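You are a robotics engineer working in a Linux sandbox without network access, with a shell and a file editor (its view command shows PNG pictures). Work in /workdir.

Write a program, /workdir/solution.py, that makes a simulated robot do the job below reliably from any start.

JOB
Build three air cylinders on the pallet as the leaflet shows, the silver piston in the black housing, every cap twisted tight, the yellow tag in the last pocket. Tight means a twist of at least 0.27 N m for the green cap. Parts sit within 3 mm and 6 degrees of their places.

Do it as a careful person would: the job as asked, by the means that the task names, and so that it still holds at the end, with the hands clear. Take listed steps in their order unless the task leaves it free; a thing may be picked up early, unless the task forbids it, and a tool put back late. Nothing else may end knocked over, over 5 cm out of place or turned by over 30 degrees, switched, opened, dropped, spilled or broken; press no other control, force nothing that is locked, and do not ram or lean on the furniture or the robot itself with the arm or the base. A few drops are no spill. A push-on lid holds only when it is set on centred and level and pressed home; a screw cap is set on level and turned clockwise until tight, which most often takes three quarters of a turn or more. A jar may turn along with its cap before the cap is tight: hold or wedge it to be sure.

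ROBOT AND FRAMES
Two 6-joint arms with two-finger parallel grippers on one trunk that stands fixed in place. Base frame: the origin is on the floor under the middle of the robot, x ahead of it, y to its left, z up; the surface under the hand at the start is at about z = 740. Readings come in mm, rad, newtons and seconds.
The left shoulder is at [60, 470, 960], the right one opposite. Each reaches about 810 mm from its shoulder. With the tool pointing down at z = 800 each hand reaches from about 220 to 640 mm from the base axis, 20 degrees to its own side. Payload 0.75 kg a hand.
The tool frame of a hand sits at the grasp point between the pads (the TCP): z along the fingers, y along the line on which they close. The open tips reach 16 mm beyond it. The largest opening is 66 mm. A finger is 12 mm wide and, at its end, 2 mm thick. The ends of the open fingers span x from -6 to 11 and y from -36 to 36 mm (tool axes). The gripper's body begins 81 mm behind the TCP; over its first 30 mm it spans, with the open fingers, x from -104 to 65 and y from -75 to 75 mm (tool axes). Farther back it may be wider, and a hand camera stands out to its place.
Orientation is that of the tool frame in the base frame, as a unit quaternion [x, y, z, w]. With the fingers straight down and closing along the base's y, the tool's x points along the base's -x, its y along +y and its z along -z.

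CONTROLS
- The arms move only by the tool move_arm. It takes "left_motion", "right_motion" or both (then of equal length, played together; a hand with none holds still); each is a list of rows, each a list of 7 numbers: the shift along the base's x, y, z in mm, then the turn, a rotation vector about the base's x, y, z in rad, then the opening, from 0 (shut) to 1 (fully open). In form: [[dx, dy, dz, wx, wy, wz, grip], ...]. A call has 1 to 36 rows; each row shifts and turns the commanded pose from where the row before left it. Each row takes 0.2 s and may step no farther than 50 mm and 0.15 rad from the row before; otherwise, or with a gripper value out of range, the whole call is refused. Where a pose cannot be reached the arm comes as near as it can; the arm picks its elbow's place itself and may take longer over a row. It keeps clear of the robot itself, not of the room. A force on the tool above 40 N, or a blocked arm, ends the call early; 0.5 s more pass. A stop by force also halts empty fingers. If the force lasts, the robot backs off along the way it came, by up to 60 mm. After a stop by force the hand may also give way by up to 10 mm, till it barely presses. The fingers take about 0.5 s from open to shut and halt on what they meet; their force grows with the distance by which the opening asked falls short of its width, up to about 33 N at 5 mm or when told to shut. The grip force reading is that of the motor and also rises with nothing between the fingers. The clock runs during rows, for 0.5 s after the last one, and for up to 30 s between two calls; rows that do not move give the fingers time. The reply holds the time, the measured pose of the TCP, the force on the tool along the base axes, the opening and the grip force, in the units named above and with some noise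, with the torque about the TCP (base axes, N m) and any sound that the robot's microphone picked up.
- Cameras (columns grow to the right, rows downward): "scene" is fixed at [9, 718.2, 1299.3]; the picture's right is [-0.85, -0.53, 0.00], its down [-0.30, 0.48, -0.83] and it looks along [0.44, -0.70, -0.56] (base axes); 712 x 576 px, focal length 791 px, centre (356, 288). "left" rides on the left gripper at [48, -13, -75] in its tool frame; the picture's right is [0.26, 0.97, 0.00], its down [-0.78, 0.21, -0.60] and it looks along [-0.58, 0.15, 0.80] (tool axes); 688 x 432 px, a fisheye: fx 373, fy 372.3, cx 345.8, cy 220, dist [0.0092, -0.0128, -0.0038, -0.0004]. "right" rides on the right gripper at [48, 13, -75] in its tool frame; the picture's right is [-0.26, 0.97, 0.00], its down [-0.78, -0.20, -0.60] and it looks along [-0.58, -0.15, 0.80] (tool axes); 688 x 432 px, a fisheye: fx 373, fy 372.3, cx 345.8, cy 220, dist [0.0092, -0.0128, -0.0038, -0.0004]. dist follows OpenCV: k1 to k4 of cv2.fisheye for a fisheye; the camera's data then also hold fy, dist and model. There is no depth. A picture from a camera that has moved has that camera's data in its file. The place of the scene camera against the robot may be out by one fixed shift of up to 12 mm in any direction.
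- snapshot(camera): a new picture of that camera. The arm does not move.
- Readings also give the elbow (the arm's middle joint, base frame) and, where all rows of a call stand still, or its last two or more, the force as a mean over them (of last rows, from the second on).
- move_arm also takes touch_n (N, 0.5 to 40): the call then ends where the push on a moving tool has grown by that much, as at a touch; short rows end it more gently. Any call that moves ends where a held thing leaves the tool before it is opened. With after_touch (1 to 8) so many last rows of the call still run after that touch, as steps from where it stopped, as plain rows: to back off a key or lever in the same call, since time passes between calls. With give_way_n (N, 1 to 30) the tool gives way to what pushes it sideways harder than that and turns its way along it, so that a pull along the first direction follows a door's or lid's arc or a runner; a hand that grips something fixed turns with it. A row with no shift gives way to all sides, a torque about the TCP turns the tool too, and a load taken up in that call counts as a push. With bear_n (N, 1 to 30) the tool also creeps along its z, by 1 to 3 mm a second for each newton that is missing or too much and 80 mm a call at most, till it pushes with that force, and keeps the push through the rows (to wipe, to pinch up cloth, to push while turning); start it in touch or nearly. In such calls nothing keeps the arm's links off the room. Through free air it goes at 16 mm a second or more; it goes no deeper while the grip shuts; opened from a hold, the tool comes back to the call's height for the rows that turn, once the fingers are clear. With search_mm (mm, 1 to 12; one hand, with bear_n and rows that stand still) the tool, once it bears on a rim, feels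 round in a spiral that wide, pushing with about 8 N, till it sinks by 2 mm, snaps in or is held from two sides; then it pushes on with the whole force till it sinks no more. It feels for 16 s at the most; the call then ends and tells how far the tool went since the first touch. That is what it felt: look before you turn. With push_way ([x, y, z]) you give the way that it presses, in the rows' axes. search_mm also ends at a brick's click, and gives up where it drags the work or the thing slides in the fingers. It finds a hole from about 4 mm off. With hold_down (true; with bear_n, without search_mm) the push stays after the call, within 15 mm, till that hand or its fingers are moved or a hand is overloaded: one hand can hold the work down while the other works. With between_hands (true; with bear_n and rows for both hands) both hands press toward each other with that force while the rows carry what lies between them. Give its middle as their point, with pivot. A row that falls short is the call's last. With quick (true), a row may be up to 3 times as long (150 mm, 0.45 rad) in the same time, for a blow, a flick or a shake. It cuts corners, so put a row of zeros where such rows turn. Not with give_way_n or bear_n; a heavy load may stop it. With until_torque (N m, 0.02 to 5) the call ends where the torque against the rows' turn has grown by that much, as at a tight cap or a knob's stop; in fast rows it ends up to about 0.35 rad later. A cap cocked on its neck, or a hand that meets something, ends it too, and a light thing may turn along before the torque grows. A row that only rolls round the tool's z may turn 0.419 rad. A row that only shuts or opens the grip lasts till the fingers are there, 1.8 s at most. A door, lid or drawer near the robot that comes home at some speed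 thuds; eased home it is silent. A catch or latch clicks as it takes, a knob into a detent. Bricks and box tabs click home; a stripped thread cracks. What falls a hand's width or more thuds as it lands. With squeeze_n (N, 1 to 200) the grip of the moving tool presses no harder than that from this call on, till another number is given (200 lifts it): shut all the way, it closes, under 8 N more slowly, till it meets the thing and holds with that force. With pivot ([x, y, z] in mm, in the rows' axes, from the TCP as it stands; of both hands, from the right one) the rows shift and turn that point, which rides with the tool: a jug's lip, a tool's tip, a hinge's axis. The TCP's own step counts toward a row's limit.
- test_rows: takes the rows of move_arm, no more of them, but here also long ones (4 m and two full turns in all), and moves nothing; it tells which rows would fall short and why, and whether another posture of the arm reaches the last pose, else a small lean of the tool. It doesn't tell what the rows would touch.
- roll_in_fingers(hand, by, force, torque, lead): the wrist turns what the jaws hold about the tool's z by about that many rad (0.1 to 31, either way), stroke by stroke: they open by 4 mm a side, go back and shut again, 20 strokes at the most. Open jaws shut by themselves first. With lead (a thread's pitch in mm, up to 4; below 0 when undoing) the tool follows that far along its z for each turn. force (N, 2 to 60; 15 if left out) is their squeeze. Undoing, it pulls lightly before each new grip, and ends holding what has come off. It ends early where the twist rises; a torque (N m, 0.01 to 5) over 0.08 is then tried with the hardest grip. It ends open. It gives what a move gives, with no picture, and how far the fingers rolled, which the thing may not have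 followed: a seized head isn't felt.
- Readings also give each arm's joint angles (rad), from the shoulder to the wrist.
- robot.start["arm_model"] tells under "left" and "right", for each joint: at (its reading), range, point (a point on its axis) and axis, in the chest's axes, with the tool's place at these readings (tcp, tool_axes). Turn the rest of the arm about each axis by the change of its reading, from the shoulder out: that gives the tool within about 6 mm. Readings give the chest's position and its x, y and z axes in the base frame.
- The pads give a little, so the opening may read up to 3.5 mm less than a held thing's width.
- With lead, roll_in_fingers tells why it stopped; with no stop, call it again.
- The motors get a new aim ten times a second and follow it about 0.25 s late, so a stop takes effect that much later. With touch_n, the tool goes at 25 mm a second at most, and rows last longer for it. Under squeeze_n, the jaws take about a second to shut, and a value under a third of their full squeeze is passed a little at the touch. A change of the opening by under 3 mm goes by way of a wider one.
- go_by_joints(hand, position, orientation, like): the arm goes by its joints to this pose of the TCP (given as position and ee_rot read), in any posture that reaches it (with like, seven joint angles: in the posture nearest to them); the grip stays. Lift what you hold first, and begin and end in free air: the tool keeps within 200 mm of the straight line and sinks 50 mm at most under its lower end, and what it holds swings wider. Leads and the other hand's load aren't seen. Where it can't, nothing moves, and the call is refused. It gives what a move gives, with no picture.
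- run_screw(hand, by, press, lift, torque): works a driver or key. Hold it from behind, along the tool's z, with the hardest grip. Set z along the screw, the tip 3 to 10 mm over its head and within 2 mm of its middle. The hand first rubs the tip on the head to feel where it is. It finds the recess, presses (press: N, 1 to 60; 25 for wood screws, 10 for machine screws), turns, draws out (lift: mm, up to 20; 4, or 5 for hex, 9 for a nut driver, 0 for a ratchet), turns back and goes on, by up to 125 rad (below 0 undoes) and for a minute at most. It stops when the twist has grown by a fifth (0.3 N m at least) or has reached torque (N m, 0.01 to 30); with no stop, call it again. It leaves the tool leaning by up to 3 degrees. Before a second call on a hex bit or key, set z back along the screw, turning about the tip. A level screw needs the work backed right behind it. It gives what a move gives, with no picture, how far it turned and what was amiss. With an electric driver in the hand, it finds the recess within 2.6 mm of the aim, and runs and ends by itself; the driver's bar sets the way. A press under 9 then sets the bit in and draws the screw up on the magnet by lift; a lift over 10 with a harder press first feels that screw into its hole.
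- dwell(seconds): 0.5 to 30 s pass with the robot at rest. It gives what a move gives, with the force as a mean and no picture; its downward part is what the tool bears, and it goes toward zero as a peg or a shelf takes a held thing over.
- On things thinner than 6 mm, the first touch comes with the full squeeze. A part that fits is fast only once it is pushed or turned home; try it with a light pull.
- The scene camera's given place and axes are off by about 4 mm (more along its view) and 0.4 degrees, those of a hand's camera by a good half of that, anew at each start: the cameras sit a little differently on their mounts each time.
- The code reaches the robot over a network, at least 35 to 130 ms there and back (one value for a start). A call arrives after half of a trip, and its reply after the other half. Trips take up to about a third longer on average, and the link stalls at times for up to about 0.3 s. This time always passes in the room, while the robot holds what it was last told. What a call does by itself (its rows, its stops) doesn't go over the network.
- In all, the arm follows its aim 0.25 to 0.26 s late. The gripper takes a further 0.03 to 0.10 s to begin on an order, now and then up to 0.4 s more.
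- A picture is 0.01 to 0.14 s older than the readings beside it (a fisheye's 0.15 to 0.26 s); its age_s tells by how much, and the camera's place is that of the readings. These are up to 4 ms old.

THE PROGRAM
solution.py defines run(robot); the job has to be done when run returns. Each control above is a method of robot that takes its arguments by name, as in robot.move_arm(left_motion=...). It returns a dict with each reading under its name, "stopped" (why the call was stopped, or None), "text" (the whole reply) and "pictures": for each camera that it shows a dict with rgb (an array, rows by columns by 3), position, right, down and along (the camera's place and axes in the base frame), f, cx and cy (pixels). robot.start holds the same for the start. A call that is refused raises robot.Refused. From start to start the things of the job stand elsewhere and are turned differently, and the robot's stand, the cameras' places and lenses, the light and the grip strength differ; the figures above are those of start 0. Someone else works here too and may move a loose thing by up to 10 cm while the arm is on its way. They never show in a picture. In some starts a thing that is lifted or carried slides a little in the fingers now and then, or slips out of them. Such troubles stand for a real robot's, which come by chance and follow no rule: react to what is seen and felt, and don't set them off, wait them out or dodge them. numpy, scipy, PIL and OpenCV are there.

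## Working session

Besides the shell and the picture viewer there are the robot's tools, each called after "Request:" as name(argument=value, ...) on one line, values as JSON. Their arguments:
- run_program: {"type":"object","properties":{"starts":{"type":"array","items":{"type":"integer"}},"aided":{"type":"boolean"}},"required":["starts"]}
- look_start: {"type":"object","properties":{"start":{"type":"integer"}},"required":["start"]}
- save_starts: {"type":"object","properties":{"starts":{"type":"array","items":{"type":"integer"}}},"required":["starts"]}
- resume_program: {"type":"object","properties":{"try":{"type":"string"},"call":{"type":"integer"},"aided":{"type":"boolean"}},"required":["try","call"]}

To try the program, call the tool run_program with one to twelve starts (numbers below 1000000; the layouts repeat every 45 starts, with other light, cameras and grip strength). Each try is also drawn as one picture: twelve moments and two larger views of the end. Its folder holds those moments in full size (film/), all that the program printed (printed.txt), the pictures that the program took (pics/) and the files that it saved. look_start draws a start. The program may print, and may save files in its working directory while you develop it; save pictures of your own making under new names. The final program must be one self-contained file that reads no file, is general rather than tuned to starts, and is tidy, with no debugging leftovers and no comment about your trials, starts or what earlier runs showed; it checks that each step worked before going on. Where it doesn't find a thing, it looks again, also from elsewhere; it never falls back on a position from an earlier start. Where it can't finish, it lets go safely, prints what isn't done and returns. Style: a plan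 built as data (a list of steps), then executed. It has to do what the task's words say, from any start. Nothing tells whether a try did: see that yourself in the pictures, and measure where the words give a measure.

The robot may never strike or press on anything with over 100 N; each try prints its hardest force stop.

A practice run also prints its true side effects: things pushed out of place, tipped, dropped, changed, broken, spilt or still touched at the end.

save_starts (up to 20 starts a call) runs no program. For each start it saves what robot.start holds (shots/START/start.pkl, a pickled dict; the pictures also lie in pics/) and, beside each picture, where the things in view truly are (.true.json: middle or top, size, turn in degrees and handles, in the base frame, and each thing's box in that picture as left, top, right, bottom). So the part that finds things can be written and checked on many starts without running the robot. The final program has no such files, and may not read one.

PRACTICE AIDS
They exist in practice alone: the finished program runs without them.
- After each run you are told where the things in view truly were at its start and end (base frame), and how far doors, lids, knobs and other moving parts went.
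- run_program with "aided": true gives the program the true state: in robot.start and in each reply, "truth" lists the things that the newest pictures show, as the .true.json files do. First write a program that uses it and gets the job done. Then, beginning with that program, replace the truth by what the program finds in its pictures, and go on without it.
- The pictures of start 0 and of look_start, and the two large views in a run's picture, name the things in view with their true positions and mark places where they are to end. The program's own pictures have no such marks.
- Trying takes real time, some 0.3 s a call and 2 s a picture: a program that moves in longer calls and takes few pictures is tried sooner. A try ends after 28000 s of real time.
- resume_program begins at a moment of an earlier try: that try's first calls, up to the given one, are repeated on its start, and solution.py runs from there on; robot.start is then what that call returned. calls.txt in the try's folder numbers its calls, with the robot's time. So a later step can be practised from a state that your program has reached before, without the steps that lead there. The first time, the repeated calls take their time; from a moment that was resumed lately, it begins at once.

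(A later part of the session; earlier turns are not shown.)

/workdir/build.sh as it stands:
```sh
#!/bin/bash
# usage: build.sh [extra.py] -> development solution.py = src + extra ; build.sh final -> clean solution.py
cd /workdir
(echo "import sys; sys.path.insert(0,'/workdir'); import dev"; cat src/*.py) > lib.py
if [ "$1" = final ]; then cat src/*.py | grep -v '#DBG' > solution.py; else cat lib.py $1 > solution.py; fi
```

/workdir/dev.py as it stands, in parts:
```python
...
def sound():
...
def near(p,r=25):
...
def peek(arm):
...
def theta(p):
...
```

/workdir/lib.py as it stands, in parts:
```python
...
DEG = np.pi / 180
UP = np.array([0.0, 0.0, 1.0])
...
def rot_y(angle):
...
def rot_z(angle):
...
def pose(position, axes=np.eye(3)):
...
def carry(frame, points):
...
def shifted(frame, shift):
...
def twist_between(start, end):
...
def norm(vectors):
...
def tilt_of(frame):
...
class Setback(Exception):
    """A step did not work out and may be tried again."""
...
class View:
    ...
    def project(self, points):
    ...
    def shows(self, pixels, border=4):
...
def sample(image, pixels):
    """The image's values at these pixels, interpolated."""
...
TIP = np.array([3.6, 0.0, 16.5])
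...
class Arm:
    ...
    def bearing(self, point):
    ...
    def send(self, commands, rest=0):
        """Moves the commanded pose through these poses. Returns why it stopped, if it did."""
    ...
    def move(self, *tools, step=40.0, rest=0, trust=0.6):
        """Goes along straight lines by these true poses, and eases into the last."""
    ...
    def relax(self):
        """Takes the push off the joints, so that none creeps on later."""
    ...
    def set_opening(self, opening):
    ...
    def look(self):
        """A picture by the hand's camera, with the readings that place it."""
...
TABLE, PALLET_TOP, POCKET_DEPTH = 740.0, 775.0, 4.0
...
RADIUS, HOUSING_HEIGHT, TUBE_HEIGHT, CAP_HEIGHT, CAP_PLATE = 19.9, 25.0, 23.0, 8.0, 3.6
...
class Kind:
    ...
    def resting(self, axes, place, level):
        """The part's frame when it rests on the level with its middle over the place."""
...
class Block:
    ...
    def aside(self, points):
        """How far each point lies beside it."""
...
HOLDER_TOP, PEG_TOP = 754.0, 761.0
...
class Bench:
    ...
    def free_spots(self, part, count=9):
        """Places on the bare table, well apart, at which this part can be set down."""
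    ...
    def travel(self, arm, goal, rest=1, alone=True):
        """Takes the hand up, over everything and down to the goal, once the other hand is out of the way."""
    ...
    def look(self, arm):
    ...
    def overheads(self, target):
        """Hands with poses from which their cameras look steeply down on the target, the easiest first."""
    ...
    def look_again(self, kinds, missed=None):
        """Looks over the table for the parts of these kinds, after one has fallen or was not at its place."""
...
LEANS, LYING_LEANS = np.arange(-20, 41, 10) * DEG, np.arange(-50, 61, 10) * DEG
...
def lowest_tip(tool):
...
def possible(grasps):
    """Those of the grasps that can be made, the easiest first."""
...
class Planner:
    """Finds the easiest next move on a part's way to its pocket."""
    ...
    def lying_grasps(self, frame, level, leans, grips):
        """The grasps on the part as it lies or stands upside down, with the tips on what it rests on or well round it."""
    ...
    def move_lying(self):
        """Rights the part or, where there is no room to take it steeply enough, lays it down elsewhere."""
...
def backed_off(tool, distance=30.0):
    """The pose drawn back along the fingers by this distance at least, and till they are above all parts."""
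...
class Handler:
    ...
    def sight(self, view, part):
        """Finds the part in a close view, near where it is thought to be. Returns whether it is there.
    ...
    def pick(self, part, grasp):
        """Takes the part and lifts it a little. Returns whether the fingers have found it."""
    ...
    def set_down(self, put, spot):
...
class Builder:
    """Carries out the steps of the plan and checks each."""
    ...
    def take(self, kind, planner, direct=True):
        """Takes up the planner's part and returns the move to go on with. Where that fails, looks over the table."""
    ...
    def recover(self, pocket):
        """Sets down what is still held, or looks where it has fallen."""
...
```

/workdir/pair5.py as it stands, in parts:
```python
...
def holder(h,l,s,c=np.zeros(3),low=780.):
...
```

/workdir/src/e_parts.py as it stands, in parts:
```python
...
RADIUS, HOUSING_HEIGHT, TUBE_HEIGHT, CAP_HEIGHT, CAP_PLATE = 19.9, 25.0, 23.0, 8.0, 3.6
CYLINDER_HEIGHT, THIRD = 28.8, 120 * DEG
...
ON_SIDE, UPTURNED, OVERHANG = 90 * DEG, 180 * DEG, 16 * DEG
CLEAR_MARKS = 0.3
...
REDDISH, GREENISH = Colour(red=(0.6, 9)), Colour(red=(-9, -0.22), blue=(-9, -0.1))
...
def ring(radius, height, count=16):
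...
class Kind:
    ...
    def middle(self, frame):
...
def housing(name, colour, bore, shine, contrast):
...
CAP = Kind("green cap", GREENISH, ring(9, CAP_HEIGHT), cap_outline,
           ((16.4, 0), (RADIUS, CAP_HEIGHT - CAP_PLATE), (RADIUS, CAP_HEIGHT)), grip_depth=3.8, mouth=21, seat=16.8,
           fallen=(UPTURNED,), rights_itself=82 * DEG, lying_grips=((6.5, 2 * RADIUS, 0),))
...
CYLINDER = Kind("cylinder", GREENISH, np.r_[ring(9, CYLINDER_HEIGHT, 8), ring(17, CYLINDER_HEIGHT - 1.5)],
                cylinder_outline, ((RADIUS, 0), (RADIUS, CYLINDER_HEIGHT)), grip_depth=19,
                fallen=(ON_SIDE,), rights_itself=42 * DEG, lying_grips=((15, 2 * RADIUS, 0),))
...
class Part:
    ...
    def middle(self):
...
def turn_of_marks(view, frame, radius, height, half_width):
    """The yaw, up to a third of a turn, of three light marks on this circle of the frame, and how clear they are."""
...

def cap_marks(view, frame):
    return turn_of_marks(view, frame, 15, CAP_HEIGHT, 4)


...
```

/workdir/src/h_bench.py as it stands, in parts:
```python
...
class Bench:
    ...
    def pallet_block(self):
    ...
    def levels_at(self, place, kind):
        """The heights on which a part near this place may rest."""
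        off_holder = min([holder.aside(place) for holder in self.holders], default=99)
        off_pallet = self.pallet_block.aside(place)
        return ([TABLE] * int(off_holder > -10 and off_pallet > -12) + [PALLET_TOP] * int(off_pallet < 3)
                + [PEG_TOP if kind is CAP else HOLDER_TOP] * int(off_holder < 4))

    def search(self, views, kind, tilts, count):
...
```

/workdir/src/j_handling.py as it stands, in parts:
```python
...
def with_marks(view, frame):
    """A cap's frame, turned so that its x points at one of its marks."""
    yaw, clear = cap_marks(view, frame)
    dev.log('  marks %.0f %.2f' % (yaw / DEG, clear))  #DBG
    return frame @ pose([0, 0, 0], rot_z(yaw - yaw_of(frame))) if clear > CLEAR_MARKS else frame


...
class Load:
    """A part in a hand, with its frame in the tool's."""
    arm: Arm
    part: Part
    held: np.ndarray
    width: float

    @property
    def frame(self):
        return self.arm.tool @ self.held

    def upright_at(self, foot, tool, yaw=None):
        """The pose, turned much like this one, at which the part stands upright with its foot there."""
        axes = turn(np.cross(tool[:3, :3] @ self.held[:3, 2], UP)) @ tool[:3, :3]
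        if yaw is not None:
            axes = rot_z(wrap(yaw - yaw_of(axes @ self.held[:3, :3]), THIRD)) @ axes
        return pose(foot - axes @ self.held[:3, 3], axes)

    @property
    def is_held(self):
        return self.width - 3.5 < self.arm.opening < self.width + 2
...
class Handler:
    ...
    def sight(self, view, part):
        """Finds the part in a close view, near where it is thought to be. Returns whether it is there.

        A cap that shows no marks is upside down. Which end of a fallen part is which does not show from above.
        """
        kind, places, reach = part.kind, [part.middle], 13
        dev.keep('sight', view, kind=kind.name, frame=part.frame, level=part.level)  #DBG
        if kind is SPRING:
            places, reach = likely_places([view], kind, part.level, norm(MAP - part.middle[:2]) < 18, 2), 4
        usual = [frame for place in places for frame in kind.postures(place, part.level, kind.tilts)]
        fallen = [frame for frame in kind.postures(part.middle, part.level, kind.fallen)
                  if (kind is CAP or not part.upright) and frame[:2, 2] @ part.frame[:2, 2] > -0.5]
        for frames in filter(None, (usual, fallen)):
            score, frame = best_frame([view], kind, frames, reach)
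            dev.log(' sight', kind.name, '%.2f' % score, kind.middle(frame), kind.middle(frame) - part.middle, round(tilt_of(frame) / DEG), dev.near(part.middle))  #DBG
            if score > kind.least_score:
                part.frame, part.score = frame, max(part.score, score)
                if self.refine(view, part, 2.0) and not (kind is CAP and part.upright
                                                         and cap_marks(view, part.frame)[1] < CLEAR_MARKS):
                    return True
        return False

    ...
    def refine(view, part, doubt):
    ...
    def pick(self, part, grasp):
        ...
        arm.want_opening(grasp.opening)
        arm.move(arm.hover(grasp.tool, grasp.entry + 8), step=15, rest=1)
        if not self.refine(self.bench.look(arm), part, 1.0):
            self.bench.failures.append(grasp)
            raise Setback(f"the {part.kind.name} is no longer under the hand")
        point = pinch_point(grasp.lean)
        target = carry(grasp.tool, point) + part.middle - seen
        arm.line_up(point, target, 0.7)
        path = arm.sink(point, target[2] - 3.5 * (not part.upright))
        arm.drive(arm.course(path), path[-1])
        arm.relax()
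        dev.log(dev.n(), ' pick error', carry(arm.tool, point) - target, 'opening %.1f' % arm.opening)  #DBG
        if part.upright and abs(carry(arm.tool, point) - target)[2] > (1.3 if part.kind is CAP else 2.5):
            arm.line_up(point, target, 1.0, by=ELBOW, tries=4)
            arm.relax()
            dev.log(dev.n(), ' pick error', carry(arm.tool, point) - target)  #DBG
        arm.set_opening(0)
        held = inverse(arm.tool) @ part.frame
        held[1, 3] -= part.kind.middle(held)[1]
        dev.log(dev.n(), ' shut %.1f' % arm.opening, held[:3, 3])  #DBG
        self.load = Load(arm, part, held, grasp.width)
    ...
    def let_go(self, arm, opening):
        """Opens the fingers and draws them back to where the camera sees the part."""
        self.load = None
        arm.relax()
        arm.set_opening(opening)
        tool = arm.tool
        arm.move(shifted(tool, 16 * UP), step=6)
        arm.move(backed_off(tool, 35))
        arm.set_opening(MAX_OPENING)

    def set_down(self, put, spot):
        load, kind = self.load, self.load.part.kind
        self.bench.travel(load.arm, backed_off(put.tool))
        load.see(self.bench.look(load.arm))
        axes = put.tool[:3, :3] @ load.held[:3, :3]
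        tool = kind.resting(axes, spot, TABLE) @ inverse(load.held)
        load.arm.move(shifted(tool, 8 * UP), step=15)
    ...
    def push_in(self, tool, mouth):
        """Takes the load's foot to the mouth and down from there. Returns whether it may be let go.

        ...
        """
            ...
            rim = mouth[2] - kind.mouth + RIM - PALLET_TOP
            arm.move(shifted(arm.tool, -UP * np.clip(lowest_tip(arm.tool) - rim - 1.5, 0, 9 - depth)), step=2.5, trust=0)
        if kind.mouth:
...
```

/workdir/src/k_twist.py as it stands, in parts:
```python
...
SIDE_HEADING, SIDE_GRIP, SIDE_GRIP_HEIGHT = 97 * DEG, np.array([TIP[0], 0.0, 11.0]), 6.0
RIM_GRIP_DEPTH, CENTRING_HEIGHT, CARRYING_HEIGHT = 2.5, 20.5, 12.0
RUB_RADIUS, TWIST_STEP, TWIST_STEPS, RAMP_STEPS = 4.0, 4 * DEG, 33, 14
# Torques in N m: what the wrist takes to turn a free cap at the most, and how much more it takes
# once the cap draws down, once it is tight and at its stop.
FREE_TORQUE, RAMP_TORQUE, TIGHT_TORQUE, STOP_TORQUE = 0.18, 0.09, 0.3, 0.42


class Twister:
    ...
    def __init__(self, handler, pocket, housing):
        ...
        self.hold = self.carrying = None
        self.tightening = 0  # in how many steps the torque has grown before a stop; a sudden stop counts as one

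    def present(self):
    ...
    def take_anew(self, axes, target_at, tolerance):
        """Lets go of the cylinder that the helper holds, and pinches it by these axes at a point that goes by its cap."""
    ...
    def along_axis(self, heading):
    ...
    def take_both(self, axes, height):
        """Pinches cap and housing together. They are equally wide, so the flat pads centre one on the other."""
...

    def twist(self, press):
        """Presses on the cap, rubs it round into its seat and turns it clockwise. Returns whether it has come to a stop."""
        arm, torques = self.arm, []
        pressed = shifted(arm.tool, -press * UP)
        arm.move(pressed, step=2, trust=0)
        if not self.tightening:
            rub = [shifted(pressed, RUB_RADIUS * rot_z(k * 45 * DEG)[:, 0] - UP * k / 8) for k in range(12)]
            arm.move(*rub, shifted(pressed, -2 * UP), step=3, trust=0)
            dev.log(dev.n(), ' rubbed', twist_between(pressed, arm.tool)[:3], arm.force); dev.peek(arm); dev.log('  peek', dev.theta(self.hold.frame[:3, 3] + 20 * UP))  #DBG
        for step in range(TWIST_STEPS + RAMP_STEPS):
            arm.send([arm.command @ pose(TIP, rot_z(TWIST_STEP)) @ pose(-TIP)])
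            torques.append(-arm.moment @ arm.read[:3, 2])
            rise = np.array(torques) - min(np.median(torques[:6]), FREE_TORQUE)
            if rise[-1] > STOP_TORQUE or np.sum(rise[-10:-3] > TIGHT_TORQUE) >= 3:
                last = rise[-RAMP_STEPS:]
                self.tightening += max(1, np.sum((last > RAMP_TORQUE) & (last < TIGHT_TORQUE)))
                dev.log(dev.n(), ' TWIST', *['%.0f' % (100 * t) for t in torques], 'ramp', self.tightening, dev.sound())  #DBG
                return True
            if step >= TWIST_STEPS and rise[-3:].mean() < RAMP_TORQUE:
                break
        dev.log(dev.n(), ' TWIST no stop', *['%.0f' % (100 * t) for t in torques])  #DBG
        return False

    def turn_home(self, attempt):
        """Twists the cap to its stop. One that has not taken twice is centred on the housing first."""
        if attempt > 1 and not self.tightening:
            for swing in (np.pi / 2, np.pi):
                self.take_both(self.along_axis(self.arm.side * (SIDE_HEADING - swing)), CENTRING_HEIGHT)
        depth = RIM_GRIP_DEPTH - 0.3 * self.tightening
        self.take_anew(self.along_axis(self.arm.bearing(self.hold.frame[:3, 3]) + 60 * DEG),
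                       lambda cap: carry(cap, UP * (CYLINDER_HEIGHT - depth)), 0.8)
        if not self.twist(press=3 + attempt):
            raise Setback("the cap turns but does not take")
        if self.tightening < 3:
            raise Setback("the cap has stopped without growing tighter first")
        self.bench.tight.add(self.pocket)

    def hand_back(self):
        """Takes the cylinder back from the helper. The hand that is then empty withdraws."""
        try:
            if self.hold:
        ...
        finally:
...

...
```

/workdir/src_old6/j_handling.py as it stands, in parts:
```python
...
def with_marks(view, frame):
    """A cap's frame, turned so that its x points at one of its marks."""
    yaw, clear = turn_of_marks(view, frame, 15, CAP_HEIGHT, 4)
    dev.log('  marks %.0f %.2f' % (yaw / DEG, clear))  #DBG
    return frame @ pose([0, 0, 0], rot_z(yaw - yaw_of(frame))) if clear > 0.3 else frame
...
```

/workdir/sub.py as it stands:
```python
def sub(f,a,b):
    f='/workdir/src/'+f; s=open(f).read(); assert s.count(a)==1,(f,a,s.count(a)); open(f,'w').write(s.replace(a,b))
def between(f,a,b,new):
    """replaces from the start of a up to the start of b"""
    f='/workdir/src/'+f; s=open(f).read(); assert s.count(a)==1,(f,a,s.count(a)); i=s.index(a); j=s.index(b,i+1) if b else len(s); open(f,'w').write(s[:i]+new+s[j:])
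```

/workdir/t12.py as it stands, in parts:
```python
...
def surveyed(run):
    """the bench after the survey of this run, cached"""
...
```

```bash
cd /workdir && cat > e.py <<'E'
from sub import *
# ---- twisting
sub('k_twist.py','''# once the cap draws down, once it is tight and at its stop.
FREE_TORQUE, RAMP_TORQUE, TIGHT_TORQUE, STOP_TORQUE = 0.18, 0.09, 0.3, 0.42
''','''# once the cap draws down, while weak fingers slip on it, once it is tight and at its stop.
FREE_TORQUE, RAMP_TORQUE, SLIP_TORQUE, TIGHT_TORQUE, STOP_TORQUE = 0.18, 0.09, 0.22, 0.3, 0.42
''')
sub('k_twist.py','''        self.tightening = 0  # in how many steps the torque has grown before a stop; a sudden stop counts as one
''','''        self.free = FREE_TORQUE
        self.ramp = self.firm = 0  # in how many steps the cap has drawn down, and has borne the torque of a tight one
        self.jams = 0  # how often it has come to a sudden stop, as it does if the fingers also hold the housing
''')
between('k_twist.py','''    def twist(self, press):''','''    def hand_back(self):''','''    def twist(self, press):
        """Presses on the cap, rubs it round into its seat and turns it clockwise, till it stops or the fingers slip.

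        Returns by how much the torque has risen in the last steps.
        """
        arm, torques = self.arm, []
        pressed = shifted(arm.tool, -press * UP)
        arm.move(pressed, step=2, trust=0)
        if not self.ramp + self.jams:
            rub = [shifted(pressed, RUB_RADIUS * rot_z(k * 45 * DEG)[:, 0] - UP * k / 8) for k in range(12)]
            arm.move(*rub, shifted(pressed, -2 * UP), step=3, trust=0)
            dev.log(dev.n(), ' rubbed', twist_between(pressed, arm.tool)[:3], arm.force); dev.peek(arm); dev.log('  peek', dev.theta(self.hold.frame[:3, 3] + 20 * UP))  #DBG
        for step in range(TWIST_STEPS + RAMP_STEPS):
            arm.send([arm.command @ pose(TIP, rot_z(TWIST_STEP)) @ pose(-TIP)])
            torques.append(-arm.moment @ arm.read[:3, 2])
            free = min(np.median(torques[:6]), self.free)
            rise = np.array(torques[-RAMP_STEPS:]) - free
            if (rise[-1] > STOP_TORQUE or np.sum(rise > SLIP_TORQUE) >= 7
                    or (step >= TWIST_STEPS and rise[-3:].mean() < RAMP_TORQUE)):
                break
        self.free = min(free + 0.03, self.free)
        dev.log(dev.n(), ' TWIST', *['%.0f' % (100 * t) for t in torques], 'free %.2f' % free, dev.sound())  #DBG
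        return rise

    def turn_home(self, attempt):
        """Twists the cap till it is tight. One that has not taken twice is centred on the housing first."""
        if attempt > 1 and not self.ramp + self.jams:
            for swing in (np.pi / 2, np.pi):
                self.take_both(self.along_axis(self.arm.side * (SIDE_HEADING - swing)), CENTRING_HEIGHT)
        depth = RIM_GRIP_DEPTH - 0.3 * self.jams
        self.take_anew(self.along_axis(self.arm.bearing(self.hold.frame[:3, 3]) + 60 * DEG),
                       lambda cap: carry(cap, UP * (CYLINDER_HEIGHT - depth)), 0.8)
        rise = self.twist(press=3 + attempt)
        if rise[-3:].mean() < RAMP_TORQUE:
            raise Setback("the cap turns but does not take")
        self.ramp += np.sum((rise > RAMP_TORQUE) & (rise < TIGHT_TORQUE))
        if self.ramp + self.jams < 3:
            self.jams += 1
            raise Setback("the cap has stopped without growing tighter first")
        self.firm += np.sum(rise > TIGHT_TORQUE)
        if rise[-1] < STOP_TORQUE and self.firm < 3:
            raise Setback("the fingers slip on the cap before it is tight")
        self.bench.tight.add(self.pocket)

''')
# ---- letting go
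sub('j_handling.py','''        """Opens the fingers and draws them back to where the camera sees the part."""
        self.load = None
        arm.relax()
        arm.set_opening(opening)
        tool = arm.tool
''','''        """Opens the fingers and draws them back to where the camera sees the part.

        Tips that cannot open are in a bore, which they would lift, so they are eased out of it first.
        """
        self.load = None
        arm.relax()
        arm.set_opening(opening)
        for _ in range(3):
            if arm.opening < opening - 3:
                dev.log(dev.n(), ' BLOCKED', arm.opening, opening)  #DBG
                arm.set_opening(arm.opening - 3.5)
                arm.move(shifted(arm.tool, 4 * UP), step=2)
                arm.set_opening(opening)
        tool = arm.tool
''')
sub('j_handling.py','lowest_tip(arm.tool) - rim - 1.5','lowest_tip(arm.tool) - rim - 2.5')
# ---- upturned caps
sub('j_handling.py','''                if self.refine(view, part, 2.0) and not (kind is CAP and part.upright
                                                         and cap_marks(view, part.frame)[1] < CLEAR_MARKS):
                    return True
''','''                if self.refine(view, part, 2.0) and not (kind.colour is GREENISH and part.upright
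                                                         and green_all_round(view, part.frame, kind.height)):
                    return True
''')
sub('j_handling.py','''target[2] - 3.5 * (not part.upright))''','''target[2] - 3.5 * part.lying)''')
sub('j_handling.py','''        if part.upright and abs(carry''','''        if not part.lying and abs(carry''')
sub('j_handling.py','''    yaw, clear = cap_marks(view, frame)
''','''    yaw, clear = turn_of_marks(view, frame, 15, CAP_HEIGHT, 4)
''')
sub('e_parts.py','''def cap_marks(view, frame):
    return turn_of_marks(view, frame, 15, CAP_HEIGHT, 4)
''','''def green_all_round(view, frame, height):
    """Whether the cap at this height over the frame lacks its white marks, as one that is upside down does."""
    pixels = view.project(carry(frame, ring(14.5, height, 360)))
    red, green, _ = sample(view.colour, pixels).T + 0.02
    tints = np.log(red / green)[view.shows(pixels)]
    return len(tints) > 200 and np.sum(tints > 0.5 * np.median(tints)) < 5
''')
sub('e_parts.py','''    @property
    def believed(self):''','''    @property
    def lying(self):
        return 30 * DEG < tilt_of(self.frame) < UPTURNED - 30 * DEG

    @property
    def believed(self):''')
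sub('h_bench.py','''        """The heights on which a part near this place may rest."""
        off_holder = min([holder.aside(place) for holder in self.holders], default=99)
        off_pallet = self.pallet_block.aside(place)
        return ([TABLE] * int(off_holder > -10 and off_pallet > -12) + [PALLET_TOP] * int(off_pallet < 3)
                + [PEG_TOP if kind is CAP else HOLDER_TOP] * int(off_holder < 4))
''','''        """The heights on which a part near this place may rest. What was taken for a cylinder may be a cap on a housing."""
        off_holder = min([holder.aside(place) for holder in self.holders], default=99)
        off_pallet = self.pallet_block.aside(place)
        housings = [miss.level + HOUSING_HEIGHT for miss in self.misses
                    if miss and miss.kind is CYLINDER and norm(miss.middle[:2] - place) < RADIUS]
        return ([TABLE] * int(off_holder > -10 and off_pallet > -12) + [PALLET_TOP] * int(off_pallet < 3)
                + [PEG_TOP if kind is CAP else HOLDER_TOP] * int(off_holder < 4) + housings[-1:] * (kind is CAP))
''')
E
python e.py && ./build.sh && grep -n "cap_marks\|tightening" src/*.py; grep -n "HOLDER_TOP\b.*=\|PEG_TOP.*=\|POCKET_DEPTH.*=" src/*.py | head; cat exp39.py
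```

```text
src/k_twist.py:3:# ---------------------------------------------------------------------------- tightening a cap
src/d_pallet.py:3:TABLE, PALLET_TOP, POCKET_DEPTH = 740.0, 775.0, 4.0
src/g_survey.py:7:HOLDER_TOP, PEG_TOP = 754.0, 761.0
src/g_survey.py:54:            holders.append(Block(np.array(centre), HOLDER_TOP, half=np.array(size) / 2, yaw=angle * DEG))
src/j_handling.py:253:            arm.move(shifted(arm.tool, mouth - load.frame[:3, 3] - UP * (POCKET_DEPTH + 2.5)), step=2.5, trust=0)

def _prepare(builder):
    pocket = dev.variant('pocket')
    builder.left = [s for s in builder.left if s.pocket == pocket]
    pick, done = Handler.pick, []
    def dropping(self, part, grasp):
        ok = pick(self, part, grasp)
        if ok and part.kind is CYLINDER and not done:
            done.append(1)
            arm = grasp.arm; height, far, tilt = dev.variant('drop')
            way = unit((MEETING * [1, arm.side, 1] - arm.tool[:3, 3]) * [1, 1, 0])
            arm.move(shifted(arm.tool, UP * (height - 14)), step=10)
            arm.move(nudged(arm.tool, np.r_[far * way, tilt * DEG * arm.tool[:3, 1]]), step=20)
            arm.set_opening(46); arm.move(shifted(arm.tool, 40 * UP)); arm.set_opening(0)
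            dev.peek(arm); dev.log('DROPPED', dev.near(arm.tool[:3, 3] * [1, 1, 0] + 770 * UP, 120))
            raise Setback('dropped on purpose')
        return ok
    Handler.pick = dropping
dev.prepare = _prepare
```

```bash
cd /workdir && cat > e.py <<'E'
from sub import *
sub('k_twist.py','''        self.free = min(free + 0.03, self.free)
''','''        self.free = min(free + 0.03, self.free)  # the next twist may begin under load, in a slightly other posture
''')
E
python e.py; cat > exp41.py <<'E'

def _work(self):
    b, h, pocket = self.bench, self.handler, "back left"
    for k in range(2):
      try:
        part = min((p for p in b.loose if p.kind is CAP and p.level > TABLE), key=lambda p: norm(p.middle[:2] - [350, 0]))
        dev.log('===== to table')
        move = self.take(CAP, Planner(b, part, pocket), direct=False); h.set_down(move.put, move.spot)
        arm, tool = b.overheads(part.middle)[0]; b.travel(arm, tool); h.sight(b.look(arm), part)
        dev.log('===== flip')
        part.frame = part.frame @ pose(UP * (2 * CAP_HEIGHT - CAP_PLATE), rot_y(np.pi)); part.level = TABLE + 4.4
        object.__setattr__(CAP, 'rights_itself', 72 * DEG)
        move = Planner(b, part, pocket).move_lying()
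        object.__setattr__(CAP, 'rights_itself', 82 * DEG)
        if not move.pick: dev.log('no flip plan'); continue
        dev.log('flip plan', move.cost, move.pick.lean / DEG, move.put.lean / DEG)
        b.travel(move.pick.arm, backed_off(move.pick.tool))
        if not h.pick(part, move.pick): dev.log('flip pick failed'); continue
        h.set_down(move.put, move.spot)
        dev.peek(move.put.arm); dev.log('FLIPPED', dev.near(part.middle, 60))
        dev.log('===== right it')
        b.look_again([CAP])
        part = min((p for p in b.loose if p.kind is CAP), key=lambda p: norm(p.middle - part.middle))
        for j in range(3):
            try:
                move = self.take(CAP, Planner(b, part, pocket), direct=False); was = part.upright
                dev.log('TOOK upright' if was else 'TOOK upturned', move.pick.lean / DEG, move.put.lean / DEG)
                h.set_down(move.put, move.spot)
                dev.peek(move.put.arm); dev.log('AFTER', dev.near(part.middle, 60))
                if was: break
            except Setback as r:
                dev.log('SETBACK', r); self.recover(pocket)
                part = min((p for p in b.loose if p.kind is CAP), key=lambda p: norm(p.middle - part.middle))
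      except Setback as r:
        dev.log('SETBACK', r); self.recover(pocket)
    self.left = []
Builder.work = _work
E
./build.sh exp41.py; echo '["r41",[{}]]' > variants.json
```

```text
(no output)
```

Request:
run_program(starts=[2,7,12,33], aided=true)

```text
start 2: the program ran to its end; ended at 202 s after 75 calls; force stops 0; side effects: none; picture: runs/041_start2/film.png
truly, at the start (base frame, mm): assembly pallet middle [425.0, 19.0, 757.0], turned -18.0 degrees; red housing middle [264.0, 2.0, 752.0], turned -120.0 degrees; black piston middle [277.0, -186.0, 750.0], turned 125.0 degrees; bronze spring middle [305.0, -137.0, 762.0], turned -84.0 degrees; black housing middle [243.0, -71.0, 752.0], turned -82.0 degrees; silver piston middle [324.0, -106.0, 750.0], turned 20.0 degrees; bronze spring middle [457.0, -198.0, 748.0], turned -18.0 degrees; silver housing middle [409.0, 240.0, 752.0], turned 172.0 degrees; black piston middle [266.0, 108.0, 750.0], turned -23.0 degrees; bronze spring middle [273.0, 69.0, 748.0], turned 26.0 degrees; yellow data tag middle [204.0, 130.0, 749.0], turned -96.0 degrees; green cap middle [323.0, 158.0, 765.0], turned -91.0 degrees; green cap middle [395.0, 157.0, 765.0], turned -91.0 degrees; green cap middle [467.0, 155.0, 765.0], turned -91.0 degrees; piston holder middle [340.0, -145.0, 750.0], turned -90.0 degrees; cap holder middle [395.0, 157.0, 752.0], turned -91.0 degrees
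truly, at the end (base frame, mm): assembly pallet middle [425.0, 19.0, 757.0], turned -18.0 degrees; red housing middle [264.0, 2.0, 752.0], turned -120.0 degrees; black piston middle [277.0, -186.0, 750.0], turned 125.0 degrees; bronze spring middle [305.0, -137.0, 762.0], turned -84.0 degrees; black housing middle [243.0, -71.0, 752.0], turned -82.0 degrees; silver piston middle [324.0, -106.0, 750.0], turned 20.0 degrees; bronze spring middle [457.0, -198.0, 748.0], turned -18.0 degrees; silver housing middle [409.0, 240.0, 752.0], turned 172.0 degrees; black piston middle [266.0, 108.0, 750.0], turned -23.0 degrees; bronze spring middle [273.0, 69.0, 748.0], turned 26.0 degrees; yellow data tag middle [204.0, 130.0, 749.0], turned -96.0 degrees; green cap middle [257.0, 159.0, 744.0], turned -107.0 degrees; green cap middle [313.0, 87.0, 744.0], turned -77.0 degrees; green cap middle [467.0, 155.0, 765.0], turned -91.0 degrees; red t-shirt middle [433.0, 368.0, 764.0]; piston holder middle [340.0, -145.0, 750.0], turned -90.0 degrees

start 7: the program ran to its end; ended at 209 s after 74 calls; force stops 0; side effects: none; picture: runs/041_start7/film.png
truly, at the start (base frame, mm): assembly pallet middle [430.0, 7.0, 757.0], turned -93.0 degrees; red housing middle [550.0, -28.0, 752.0], turned 53.0 degrees; black piston middle [331.0, 19.0, 750.0], turned -12.0 degrees; bronze spring middle [332.0, 101.0, 748.0], turned -93.0 degrees; black housing middle [266.0, 63.0, 752.0], turned 64.0 degrees; silver piston middle [423.0, -202.0, 750.0], turned 155.0 degrees; bronze spring middle [565.0, -104.0, 748.0], turned 56.0 degrees; silver housing middle [248.0, -24.0, 752.0], turned -82.0 degrees; black piston middle [289.0, -190.0, 750.0], turned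 12.0 degrees; bronze spring middle [334.0, -136.0, 762.0], turned 3.0 degrees; yellow data tag middle [565.0, 70.0, 749.0], turned 120.0 degrees; green cap middle [313.0, 160.0, 765.0], turned -76.0 degrees; green cap middle [383.0, 178.0, 765.0], turned -76.0 degrees; green cap middle [453.0, 195.0, 765.0], turned -76.0 degrees; piston holder middle [390.0, -145.0, 750.0], turned -90.0 degrees; cap holder middle [383.0, 178.0, 752.0], turned -76.0 degrees
truly, at the end (base frame, mm): assembly pallet middle [430.0, 7.0, 757.0], turned -93.0 degrees; red housing middle [550.0, -28.0, 752.0], turned 53.0 degrees; black piston middle [331.0, 19.0, 750.0], turned -12.0 degrees; bronze spring middle [332.0, 101.0, 748.0], turned -93.0 degrees; black housing middle [266.0, 63.0, 752.0], turned 64.0 degrees; bronze spring middle [565.0, -104.0, 748.0], turned 56.0 degrees; silver housing middle [248.0, -24.0, 752.0], turned -82.0 degrees; black piston middle [289.0, -190.0, 750.0], turned 12.0 degrees; bronze spring middle [334.0, -136.0, 762.0], turned 3.0 degrees; yellow data tag middle [565.0, 70.0, 749.0], turned 120.0 degrees; green cap middle [462.0, 128.0, 744.0], turned 15.0 degrees; green cap middle [383.0, 178.0, 765.0], turned -76.0 degrees; green cap middle [453.0, 195.0, 765.0], turned -76.0 degrees; red t-shirt middle [483.0, 368.0, 764.0]; cap holder middle [383.0, 178.0, 752.0], turned -76.0 degrees; piston holder middle [390.0, -145.0, 750.0], turned -90.0 degrees

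start 12: the program ran to its end; ended at 193 s after 74 calls; force stops 0; side effects: none; picture: runs/041_start12/film.png
truly, at the start (base frame, mm): assembly pallet middle [436.0, -93.0, 757.0], turned -93.0 degrees; red housing middle [324.0, -104.0, 752.0], turned -72.0 degrees; black piston middle [454.0, -300.0, 750.0], turned -50.0 degrees; bronze spring middle [536.0, -35.0, 748.0], turned -163.0 degrees; black housing middle [246.0, -161.0, 752.0], turned -84.0 degrees; silver piston middle [309.0, -176.0, 750.0], turned 2.0 degrees; bronze spring middle [550.0, -181.0, 748.0], turned -10.0 degrees; silver housing middle [259.0, -96.0, 752.0], turned -102.0 degrees; black piston middle [336.0, -41.0, 750.0], turned -165.0 degrees; bronze spring middle [536.0, -78.0, 748.0], turned 35.0 degrees; yellow data tag middle [292.0, 33.0, 749.0], turned -82.0 degrees; green cap middle [369.0, 48.0, 765.0], turned -81.0 degrees; green cap middle [440.0, 60.0, 765.0], turned -81.0 degrees; green cap middle [511.0, 71.0, 765.0], turned -81.0 degrees; cap holder middle [440.0, 60.0, 752.0], turned -81.0 degrees; piston holder middle [390.0, -245.0, 750.0], turned -90.0 degrees
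truly, at the end (base frame, mm): assembly pallet middle [436.0, -93.0, 757.0], turned -93.0 degrees; red housing middle [324.0, -104.0, 752.0], turned -72.0 degrees; black piston middle [454.0, -300.0, 750.0], turned -50.0 degrees; black housing middle [246.0, -161.0, 752.0], turned -84.0 degrees; silver piston middle [309.0, -176.0, 750.0], turned 2.0 degrees; bronze spring middle [550.0, -181.0, 748.0], turned -10.0 degrees; silver housing middle [259.0, -96.0, 752.0], turned -102.0 degrees; black piston middle [336.0, -41.0, 750.0], turned -165.0 degrees; yellow data tag middle [292.0, 33.0, 749.0], turned -82.0 degrees; green cap middle [283.0, -32.0, 744.0], turned -80.0 degrees; green cap middle [440.0, 60.0, 765.0], turned -81.0 degrees; green cap middle [511.0, 71.0, 765.0], turned -81.0 degrees; piston holder middle [390.0, -245.0, 750.0], turned -90.0 degrees; red t-shirt middle [483.0, 268.0, 764.0]

start 33: the program ran to its end; ended at 197 s after 71 calls; force stops 0; side effects: none; picture: runs/041_start33/film.png
truly, at the start (base frame, mm): assembly pallet middle [409.0, -13.0, 757.0], turned -92.0 degrees; red housing middle [305.0, 10.0, 752.0], turned -90.0 degrees; black piston middle [551.0, -21.0, 750.0], turned -55.0 degrees; bronze spring middle [518.0, -79.0, 748.0], turned -21.0 degrees; black housing middle [237.0, -31.0, 752.0], turned -71.0 degrees; silver piston middle [314.0, -44.0, 750.0], turned -22.0 degrees; bronze spring middle [520.0, 23.0, 748.0], turned -172.0 degrees; silver housing middle [239.0, 63.0, 752.0], turned 26.0 degrees; black piston middle [288.0, -210.0, 750.0], turned -95.0 degrees; bronze spring middle [543.0, 149.0, 748.0], turned 45.0 degrees; yellow data tag middle [269.0, 183.0, 749.0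], turned -93.0 degrees; green cap middle [340.0, 175.0, 765.0], turned -75.0 degrees; green cap middle [409.0, 194.0, 765.0], turned -75.0 degrees; green cap middle [479.0, 213.0, 765.0], turned -75.0 degrees; cap holder middle [409.0, 194.0, 752.0], turned -75.0 degrees; piston holder middle [390.0, -145.0, 750.0], turned -90.0 degrees
truly, at the end (base frame, mm): assembly pallet middle [409.0, -13.0, 757.0], turned -92.0 degrees; red housing middle [305.0, 10.0, 752.0], turned -90.0 degrees; black piston middle [551.0, -21.0, 750.0], turned -55.0 degrees; bronze spring middle [518.0, -79.0, 748.0], turned -21.0 degrees; black housing middle [237.0, -31.0, 752.0], turned -71.0 degrees; silver piston middle [314.0, -44.0, 750.0], turned -22.0 degrees; bronze spring middle [520.0, 23.0, 748.0], turned -172.0 degrees; silver housing middle [239.0, 63.0, 752.0], turned 26.0 degrees; black piston middle [288.0, -210.0, 750.0], turned -95.0 degrees; bronze spring middle [543.0, 149.0, 748.0], turned 45.0 degrees; yellow data tag middle [269.0, 183.0, 749.0], turned -93.0 degrees; green cap middle [490.0, 119.0, 744.0], turned -76.0 degrees; green cap middle [409.0, 194.0, 765.0], turned -75.0 degrees; green cap middle [479.0, 213.0, 765.0], turned -75.0 degrees; red t-shirt middle [483.0, 368.0, 764.0]; cap holder middle [409.0, 194.0, 752.0], turned -75.0 degrees
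```

```bash
cd /workdir && for s in 2 7 12 33; do echo "--- $s"; sed -n '/=====/,$p' runs/041_start$s/log.txt | cut -c1-200 | head -30; done
```

```text
--- 2
===== to table
31 plan green cap 6.2 left [-15.   0. -30.   0.] [258. 156. 740.]
 sight green cap 0.75 [324.   152.93 765.  ] [ 0.   -1.62  0.  ] 0 green cap [323, 158, 765] y-91.0 t0
  refine 75 76 [ 0.21  0.07 -0.76  0.01  0.02 -0.  ] [324.21 153.   764.24]
  marks 48 1.87
  refine 74 76 [ 0.1   0.02  0.25 -0.01  0.02  0.  ] [324.32 153.03 764.49]
  marks 48 1.93
39  pick error [-0.32  0.62 -0.76] opening 51.1
40  shut 38.2 [ 3.13  0.01 20.06]
  held green cap 0.52 51 53 [-0.57  0.24  0.18 -0.54  0.18  0.  ] [ 2.56  0.25 20.24]
  marks 32 1.75
45  set down [ 0.2  -1.21 -1.22] tilt 1 [ 0.3 -1.5  9.4]
 sight green cap 0.74 [257.23 155.22 744.  ] [-0.81 -0.81 -0.  ] 0 green cap [257, 159, 744] y-107.0 t0
  refine 66 76 [ 0.43 -0.33 -1.42  0.02  0.01  0.  ] [257.65 154.88 742.58]
  marks 32 1.68
===== flip
no flip plan
===== to table
52 plan green cap 6.7 left [-45.   0. -30.   0.] [312.  84. 740.]
 sight green cap 0.74 [395.96 151.46 765.  ] [0. 0. 0.] 0 green cap [395, 157, 765] y-91.0 t0
  refine 76 76 [ 0.53 -0.28 -0.7   0.01  0.02 -0.  ] [396.49 151.18 764.3 ]
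  marks 48 1.86
  refine 68 76 [ 0.17 -0.67 -0.45  0.02  0.03 -0.  ] [396.67 150.51 763.85]
  marks 48 1.89
60  pick error [-0.29  0.22  0.55] opening 48.7
61  shut 38.9 [ 3.22 -0.   21.33]
  held green cap 0.55 54 55 [ 0.13  0.1  -0.65  1.01  0.22 -0.  ] [ 3.35  0.1  20.68]
  marks 63 1.83
66  set down [ 0.91 -1.57 -0.95] tilt 1 [-1.3  2.   9.9]
 sight green cap 0.72 [312.76  85.57 744.  ] [ 0.81  1.62 -0.  ] 0 green cap [313, 87, 744] y-77.0 t0
--- 7
===== to table
31 plan green cap 6.3 left [-15.   0.  75.   0.] [465. 129. 740.]
 sight green cap 0.74 [317.08 160.98 765.  ] [0. 0. 0.] 0 green cap [313, 160, 765] y-76.0 t0
  refine 74 76 [ 0.38  0.05 -0.37  0.    0.02 -0.  ] [317.46 161.03 764.63]
  marks 64 1.83
  refine 68 76 [ 0.26 -0.21 -0.05 -0.01  0.02 -0.  ] [317.73 160.82 764.57]
  marks 64 1.94
40  pick error [-0.7   0.72 -1.12] opening 50.9
41  shut 38.1 [ 2.83 -0.02 19.67]
  held green cap 0.39 39 53 [ 0.08  0.42 -0.24 -0.16  0.15 -0.  ] [ 2.91  0.41 19.43]
  marks 34 1.97
46  set down [ 0.41 -0.42 -0.34] tilt 0 [-7.8  5.4  7. ]
 sight green cap 0.73 [466.64 128.21 744.  ] [ 1.62 -0.81 -0.  ] 0 green cap [462, 128, 744] y14.0 t0
  refine 72 76 [ 0.05 -0.39 -1.2   0.01  0.02 -0.  ] [466.69 127.82 742.8 ]
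  marks 34 1.64
===== flip
no flip plan
===== to table
53 plan green cap 28.1 left [75.  0. 60.  0.] [258. -78. 740.]
 sight green cap 0.70 [466.69 126.2  748.4 ] [ 0.   -1.62  1.2 ] 0 green cap [462, 128, 744] y14.0 t0
  refine 74 76 [-0.55  1.36 -5.01 -0.03 -0.   -0.  ] [466.14 127.56 743.39]
  marks 34 1.72
  refine 60 76 [-0.17  0.21  0.02 -0.02  0.    0.  ] [465.97 127.77 743.41]
  marks 34 1.95
60  pick error [ 0.76 -0.4  -0.11] opening 51.1
61  shut 38.2 [ 3.07  0.   20.58]
  held green cap 0.36 40 53 [-0.03  0.36 -0.38  0.1   0.41 -0.  ] [ 3.04  0.36 20.2 ]
  marks 35 2.14
66  set down [ 0.63 -0.08 -0.43] tilt 0 [-9.   6.9  7.8]
 sight green cap 0.73 [465.81 128.16 744.  ] [ 0.81 -0.81 -0.  ] 0 green cap [462, 128, 744] y15.0 t0
--- 12
===== to table
31 plan green cap 6.8 left [-15.   0. -15.   0.] [285. -33. 740.]
 sight green cap 0.74 [369.85  47.88 765.  ] [ 0.   -1.62  0.  ] 0 green cap [369, 48, 765] y-81.0 t0
  refine 70 76 [ 0.23 -0.25 -0.22  0.    0.02 -0.  ] [370.08  47.63 764.78]
  marks 59 1.80
  refine 74 76 [ 0.    0.11 -0.29  0.01  0.01 -0.  ] [370.08  47.73 764.49]
  marks 59 1.86
40  pick error [ 0.95 -0.48 -0.62] opening 50.0
41  shut 38.3 [ 4.57  0.01 20.29]
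  held green cap 0.55 56 56 [-0.37  0.1  -0.17  0.96  0.61  0.  ] [ 4.19  0.11 20.12]
  marks 59 1.93
46  set down [ 1.32 -0.81 -0.93] tilt 1 [-5.  11.1  4.9]
 sight green cap 0.74 [286.58 -35.49 744.  ] [ 1.62 -2.44 -0.  ] 0 green cap [286, -35, 744] y-81.0 t0
  refine 73 76 [ 0.17  0.5  -0.96 -0.02  0.01 -0.  ] [286.75 -34.99 743.04]
  marks 60 1.73
===== flip
no flip plan
===== to table
54 plan green cap 24.4 right [ 45.   0. -60.  -0.] [ 312. -168.  740.]
 sight green cap 0.69 [285.13 -36.61 748.4 ] [-1.62 -1.62  0.96] 0 green cap [286, -35, 744] y-81.0 t0
  refine 74 76 [ 1.48  1.08 -6.01 -0.01  0.02 -0.  ] [286.61 -35.53 742.39]
  marks 59 1.80
  refine 63 76 [ 0.27  0.78  0.85 -0.01  0.02 -0.  ] [286.88 -34.75 743.24]
  marks 60 1.93
60  pick error [ 0.37 -0.86  0.89] opening 50.1
61  shut 38.5 [ 3.09  0.01 21.88]
  held green cap 0.57 54 56 [ 0.43 -0.24 -0.66 -0.62 -0.25  0.  ] [ 3.51 -0.23 21.22]
  marks 60 2.01
66  set down [-0.48  0.63 -0.76] tilt 1 [-1.8 -4.1  9.1]
 sight green cap 0.74 [284.17 -32.94 744.  ] [-0.81  0.   -0.  ] 0 green cap [283, -32, 744] y-80.0 t0
--- 33
===== to table
31 plan green cap 6.3 left [-15.   0. -15.   0.] [483. 120. 740.]
 sight green cap 0.75 [333.06 175.7  765.  ] [-0.81 -0.81  0.  ] 0 green cap [340, 175, 765] y-75.0 t0
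  refine 72 76 [ 0.07 -0.09 -0.44  0.    0.02 -0.  ] [333.13 175.61 764.56]
  marks 65 1.94
  refine 73 76 [ 0.2  -0.27  0.37 -0.01  0.03 -0.  ] [333.33 175.34 764.94]
  marks 65 1.99
38  pick error [0.53 0.1  0.93] opening 50.9
39  shut 38.2 [ 4.27 -0.01 21.82]
  held green cap 0.54 55 56 [-0.05  0.05  0.06  0.45  0.84 -0.  ] [ 4.22  0.04 21.87]
  marks 65 1.95
44  set down [-0.23 -1.23 -0.44] tilt 1 [-8.6  7.4  8.7]
 sight green cap 0.73 [483.74 117.54 744.  ] [ 0.81 -2.44 -0.  ] 0 green cap [490, 118, 744] y-76.0 t0
  refine 73 76 [ 0.14 -0.34 -1.15  0.01  0.02 -0.  ] [483.89 117.2  742.85]
  marks 64 1.78
===== flip
no flip plan
===== to table
51 plan green cap 23.7 left [-45.   0. -90.  -0.] [258. 120. 740.]
 sight green cap 0.69 [482.26 118.01 748.4 ] [-1.62  0.81  1.15] 0 green cap [490, 118, 744] y-76.0 t0
  refine 72 76 [ 1.25 -0.89 -4.66  0.01  0.02 -0.  ] [483.51 117.12 743.74]
  marks 64 1.78
  refine 60 76 [ 0.39  0.19 -0.71  0.01  0.02 -0.  ] [483.9  117.31 743.03]
  marks 64 1.82
57  pick error [ 0.08 -0.25  0.98] opening 48.9
58  shut 38.1 [ 3.71 -0.01 21.58]
  held green cap 0.52 51 56 [ 0.21  0.07 -0.43  0.22  0.09  0.  ] [ 3.92  0.06 21.15]
  marks 64 1.81
63  set down [ 0.26 -0.74 -0.67] tilt 0 [-6.  5.  6.]
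 sight green cap 0.73 [483.78 118.37 744.  ] [ 0.81 -1.62 -0.  ] 0 green cap [490, 119, 744] y-76.0 t0
```

```bash
cd /workdir && ./build.sh && cat t12.py | head -30; cat > t25.py <<'E'
from t12 import *
import time
b=surveyed('041_start2'); b=getattr(b,'bench',b)
part=[p for p in b.loose if p.kind is CAP][0]
for spot in b.free_spots(part)[:5]:
    part.frame=CAP.resting(rot_y(np.pi),spot,TABLE); part.level=TABLE
    t=time.time(); pl=Planner(b,part,'back left')
    picks=possible(pl.lying_grasps(part.frame,TABLE,LYING_LEANS,CAP.lying_grips))
    best={}
    for p in picks: best.setdefault(round(p.lean/DEG),round(p.cost,1))
    m=pl.move_lying()
    print(spot,sorted(best.items()),m.cost,m.pick and (m.pick.lean/DEG,m.put.lean/DEG),time.time()-t)
E
timeout 500 python t25.py; sed -n 1,53p src/f_room.py
```

```text
from rp import *
import lib,sys,pickle,os
def surveyed(run):
    """the bench after the survey of this run, cached"""
    f='v/b_%s.pkl'%run
    if not os.path.exists(f):
        def work(self): lib.B=self; raise dev.End()
        Builder.work=work
        replay(run); b=lib.B.bench
        pickle.dump(dict(leaflet=b.leaflet,holders=[vars(h) for h in b.holders],cloth=[vars(h) for h in b.cloth],area=b.area,state=b.calibration.state,errors=[a.errors for a in b.arms],loose=[(p.kind.name,p.frame,p.level) for p in b.loose]),open(f,'wb'))
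    d=pickle.load(open(f,'rb')); b=Builder(dev.Rec(None,(run,0),save=False)).bench
    b.leaflet,b.area,b.calibration.state=d['leaflet'],d['area'],d['state']; b.holders=[Block(**h) for h in d['holders']]; b.cloth=[Block(**h) for h in d['cloth']]
    for a,e in zip(b.arms,d['errors']): a.errors=e
    b.loose=[Part(KIND[k],fr,l) for k,fr,l in d["loose"]]; b.note_area(); return b
if __name__=='__main__':
    b=surveyed('037_start19')
    from t6 import plot
    from t7 import why,hl
    b.loose=[q for q in b.loose if 'housing' not in q.kind.name and abs(q.middle[0]-325)>3]
    for k,ks in CYLINDERS.items(): b.filled[k]=list(ks[:1])
    p=[p for p in b.loose if p.kind is SILVER_PISTON][0]
    cv2.imwrite('v/a.png',cv2.resize(plot(b,p.middle),None,fx=2,fy=2))
    pl=Planner(b,p,'back right')
    print(pl.next_move().cost,[(s,round(o,1)) for s,_,o in pl.spots])
    for g in pl.lying_grasps(p.frame,p.level,LYING_LEANS,p.kind.lying_grips):
        if g.least<np.inf: print(g.arm.name[0],g.width,hl(g.tool),'%.1f %.1f'%(g.least,g.cost),why(b,g))
[303. -51. 740.] [(-40, np.float64(4.8)), (-30, np.float64(1.4)), (-20, np.float64(1.8)), (-10, np.float64(0.4)), (0, np.float64(1.1)), (10, np.float64(0.8)), (20, np.float64(2.0)), (30, np.float64(1.5)), (40, np.float64(2.0)), (50, np.float64(161.7))] 28.82408329955953 (np.float64(10.0), np.float64(9.999999999999998)) 57.103904008865356
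[222.  48. 740.] [(-40, np.float64(10.0)), (-30, np.float64(3.7)), (-20, np.float64(1.4)), (-10, np.float64(0.1)), (0, np.float64(4.0)), (10, np.float64(0.1)), (20, np.float64(0.5)), (30, np.float64(1.3)), (40, np.float64(3.1)), (50, np.float64(31.4))] 28.269708608777407 (np.float64(10.0), np.float64(10.000000000000002)) 46.16163873672485
[366. -78. 740.] [(-40, np.float64(7.2)), (-30, np.float64(2.3)), (-20, np.float64(0.5)), (-10, np.float64(0.1)), (0, np.float64(0.0)), (10, np.float64(0.1)), (20, np.float64(0.6)), (30, np.float64(1.1)), (40, np.float64(3.5)), (50, np.float64(12.6))] 28.26445333670221 (np.float64(0.0), np.float64(3.531125038440127e-31)) 33.503692626953125
[312.  84. 740.] [(-40, np.float64(146.9)), (-30, np.float64(16.6)), (-20, np.float64(2.4)), (-10, np.float64(0.3)), (0, np.float64(0.9)), (10, np.float64(3.2)), (20, np.float64(2.4)), (30, np.float64(1.8)), (40, np.float64(11.6)), (50, np.float64(111.9))] 30.079256538558784 (np.float64(29.999999999999996), np.float64(29.99999999999999)) 49.5396523475647
[213. -24. 740.] [(-30, np.float64(32.9)), (-20, np.float64(76.6)), (-10, np.float64(107.7)), (0, np.float64(45.6)), (10, np.float64(1.6)), (20, np.float64(14.7)), (30, np.float64(12.1)), (40, np.float64(25.7)), (50, np.float64(65.7))] 29.52264089971623 (np.float64(10.0), np.float64(10.0)) 45.17200064659119
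# ---------------------------------------------------------------------------- room to move

def box_corners(x, y, z):
    return np.array(list(itertools.product(x, y, z)), float)


def along_edges(corners, step):
    """Points along the edges of the convex body with these corners."""
    edges = {tuple(sorted(pair)) for face in ConvexHull(corners).simplices for pair in itertools.combinations(face, 2)}
    return np.concatenate([np.linspace(corners[a], corners[b], int(2 + norm(corners[a] - corners[b]) / step))
                           for a, b in edges])


@functools.lru_cache(None)
def hand_points(side, opening):
    """Points on the fingers, their seats, the rail, the motor, both cameras and the wrist, in the tool's frame."""
    seat = box_corners((-20, 20), (0, 28), (-78, -58))
    fingers = [along_edges(body, step) for part, step in ((FINGER_BODY, 4), (FINGER_ROOT, 10), (seat, 16))
               for body in on_both_fingers(part, opening)]
    rail = np.r_[box_corners((-18, 18), (-75, 75), (-101, -78)), box_corners((-33, 33), (-30, 30), (-101, -78))]
    bodies = [rail, box_corners((-60, 15), (-16, 16), (-137, -100)), box_corners((-110, -58), (-25, 25), (-142, -100)),
              box_corners((30, 65), (-24 * side, -2 * side), (-96, -73)), box_corners((-35, 35), (-35, 35), (-230, -140))]
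    return np.unique(np.concatenate(fingers + [along_edges(body, 16) for body in bodies]).round(1), axis=0)


@dataclass
class Block:
    """Something that stands in the way: an upright box with rounded corners, or a cylinder."""
    centre: np.ndarray
    top: float
    radius: float = 0.0
    half: tuple = (0.0, 0.0)
    yaw: float = 0.0

    @property
    def row(self):
        return [*self.centre[:2], *self.half, self.yaw, self.radius, self.top]

    def aside(self, points):
        """How far each point lies beside it."""
        return beside(points, *self.row[:-1])


def beside(points, x, y, half_x, half_y, yaw, radius):
    local = (points[..., 0] - x + 1j * (points[..., 1] - y)) * np.exp(-1j * yaw)
    along, across = abs(local.real) - half_x, abs(local.imag) - half_y
    return np.hypot(np.maximum(along, 0), np.maximum(across, 0)) + np.minimum(np.maximum(along, across), 0) - radius


def distances(points, blocks):
    """The distance of each point from each of the blocks, which are given as rows."""
    aside, above = beside(points[:, None], *blocks.T[:-1]), points[:, 2:] - blocks[:, -1]
    return np.hypot(np.maximum(aside, 0), np.maximum(above, 0)) + np.minimum(np.maximum(aside, above), 0)
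```

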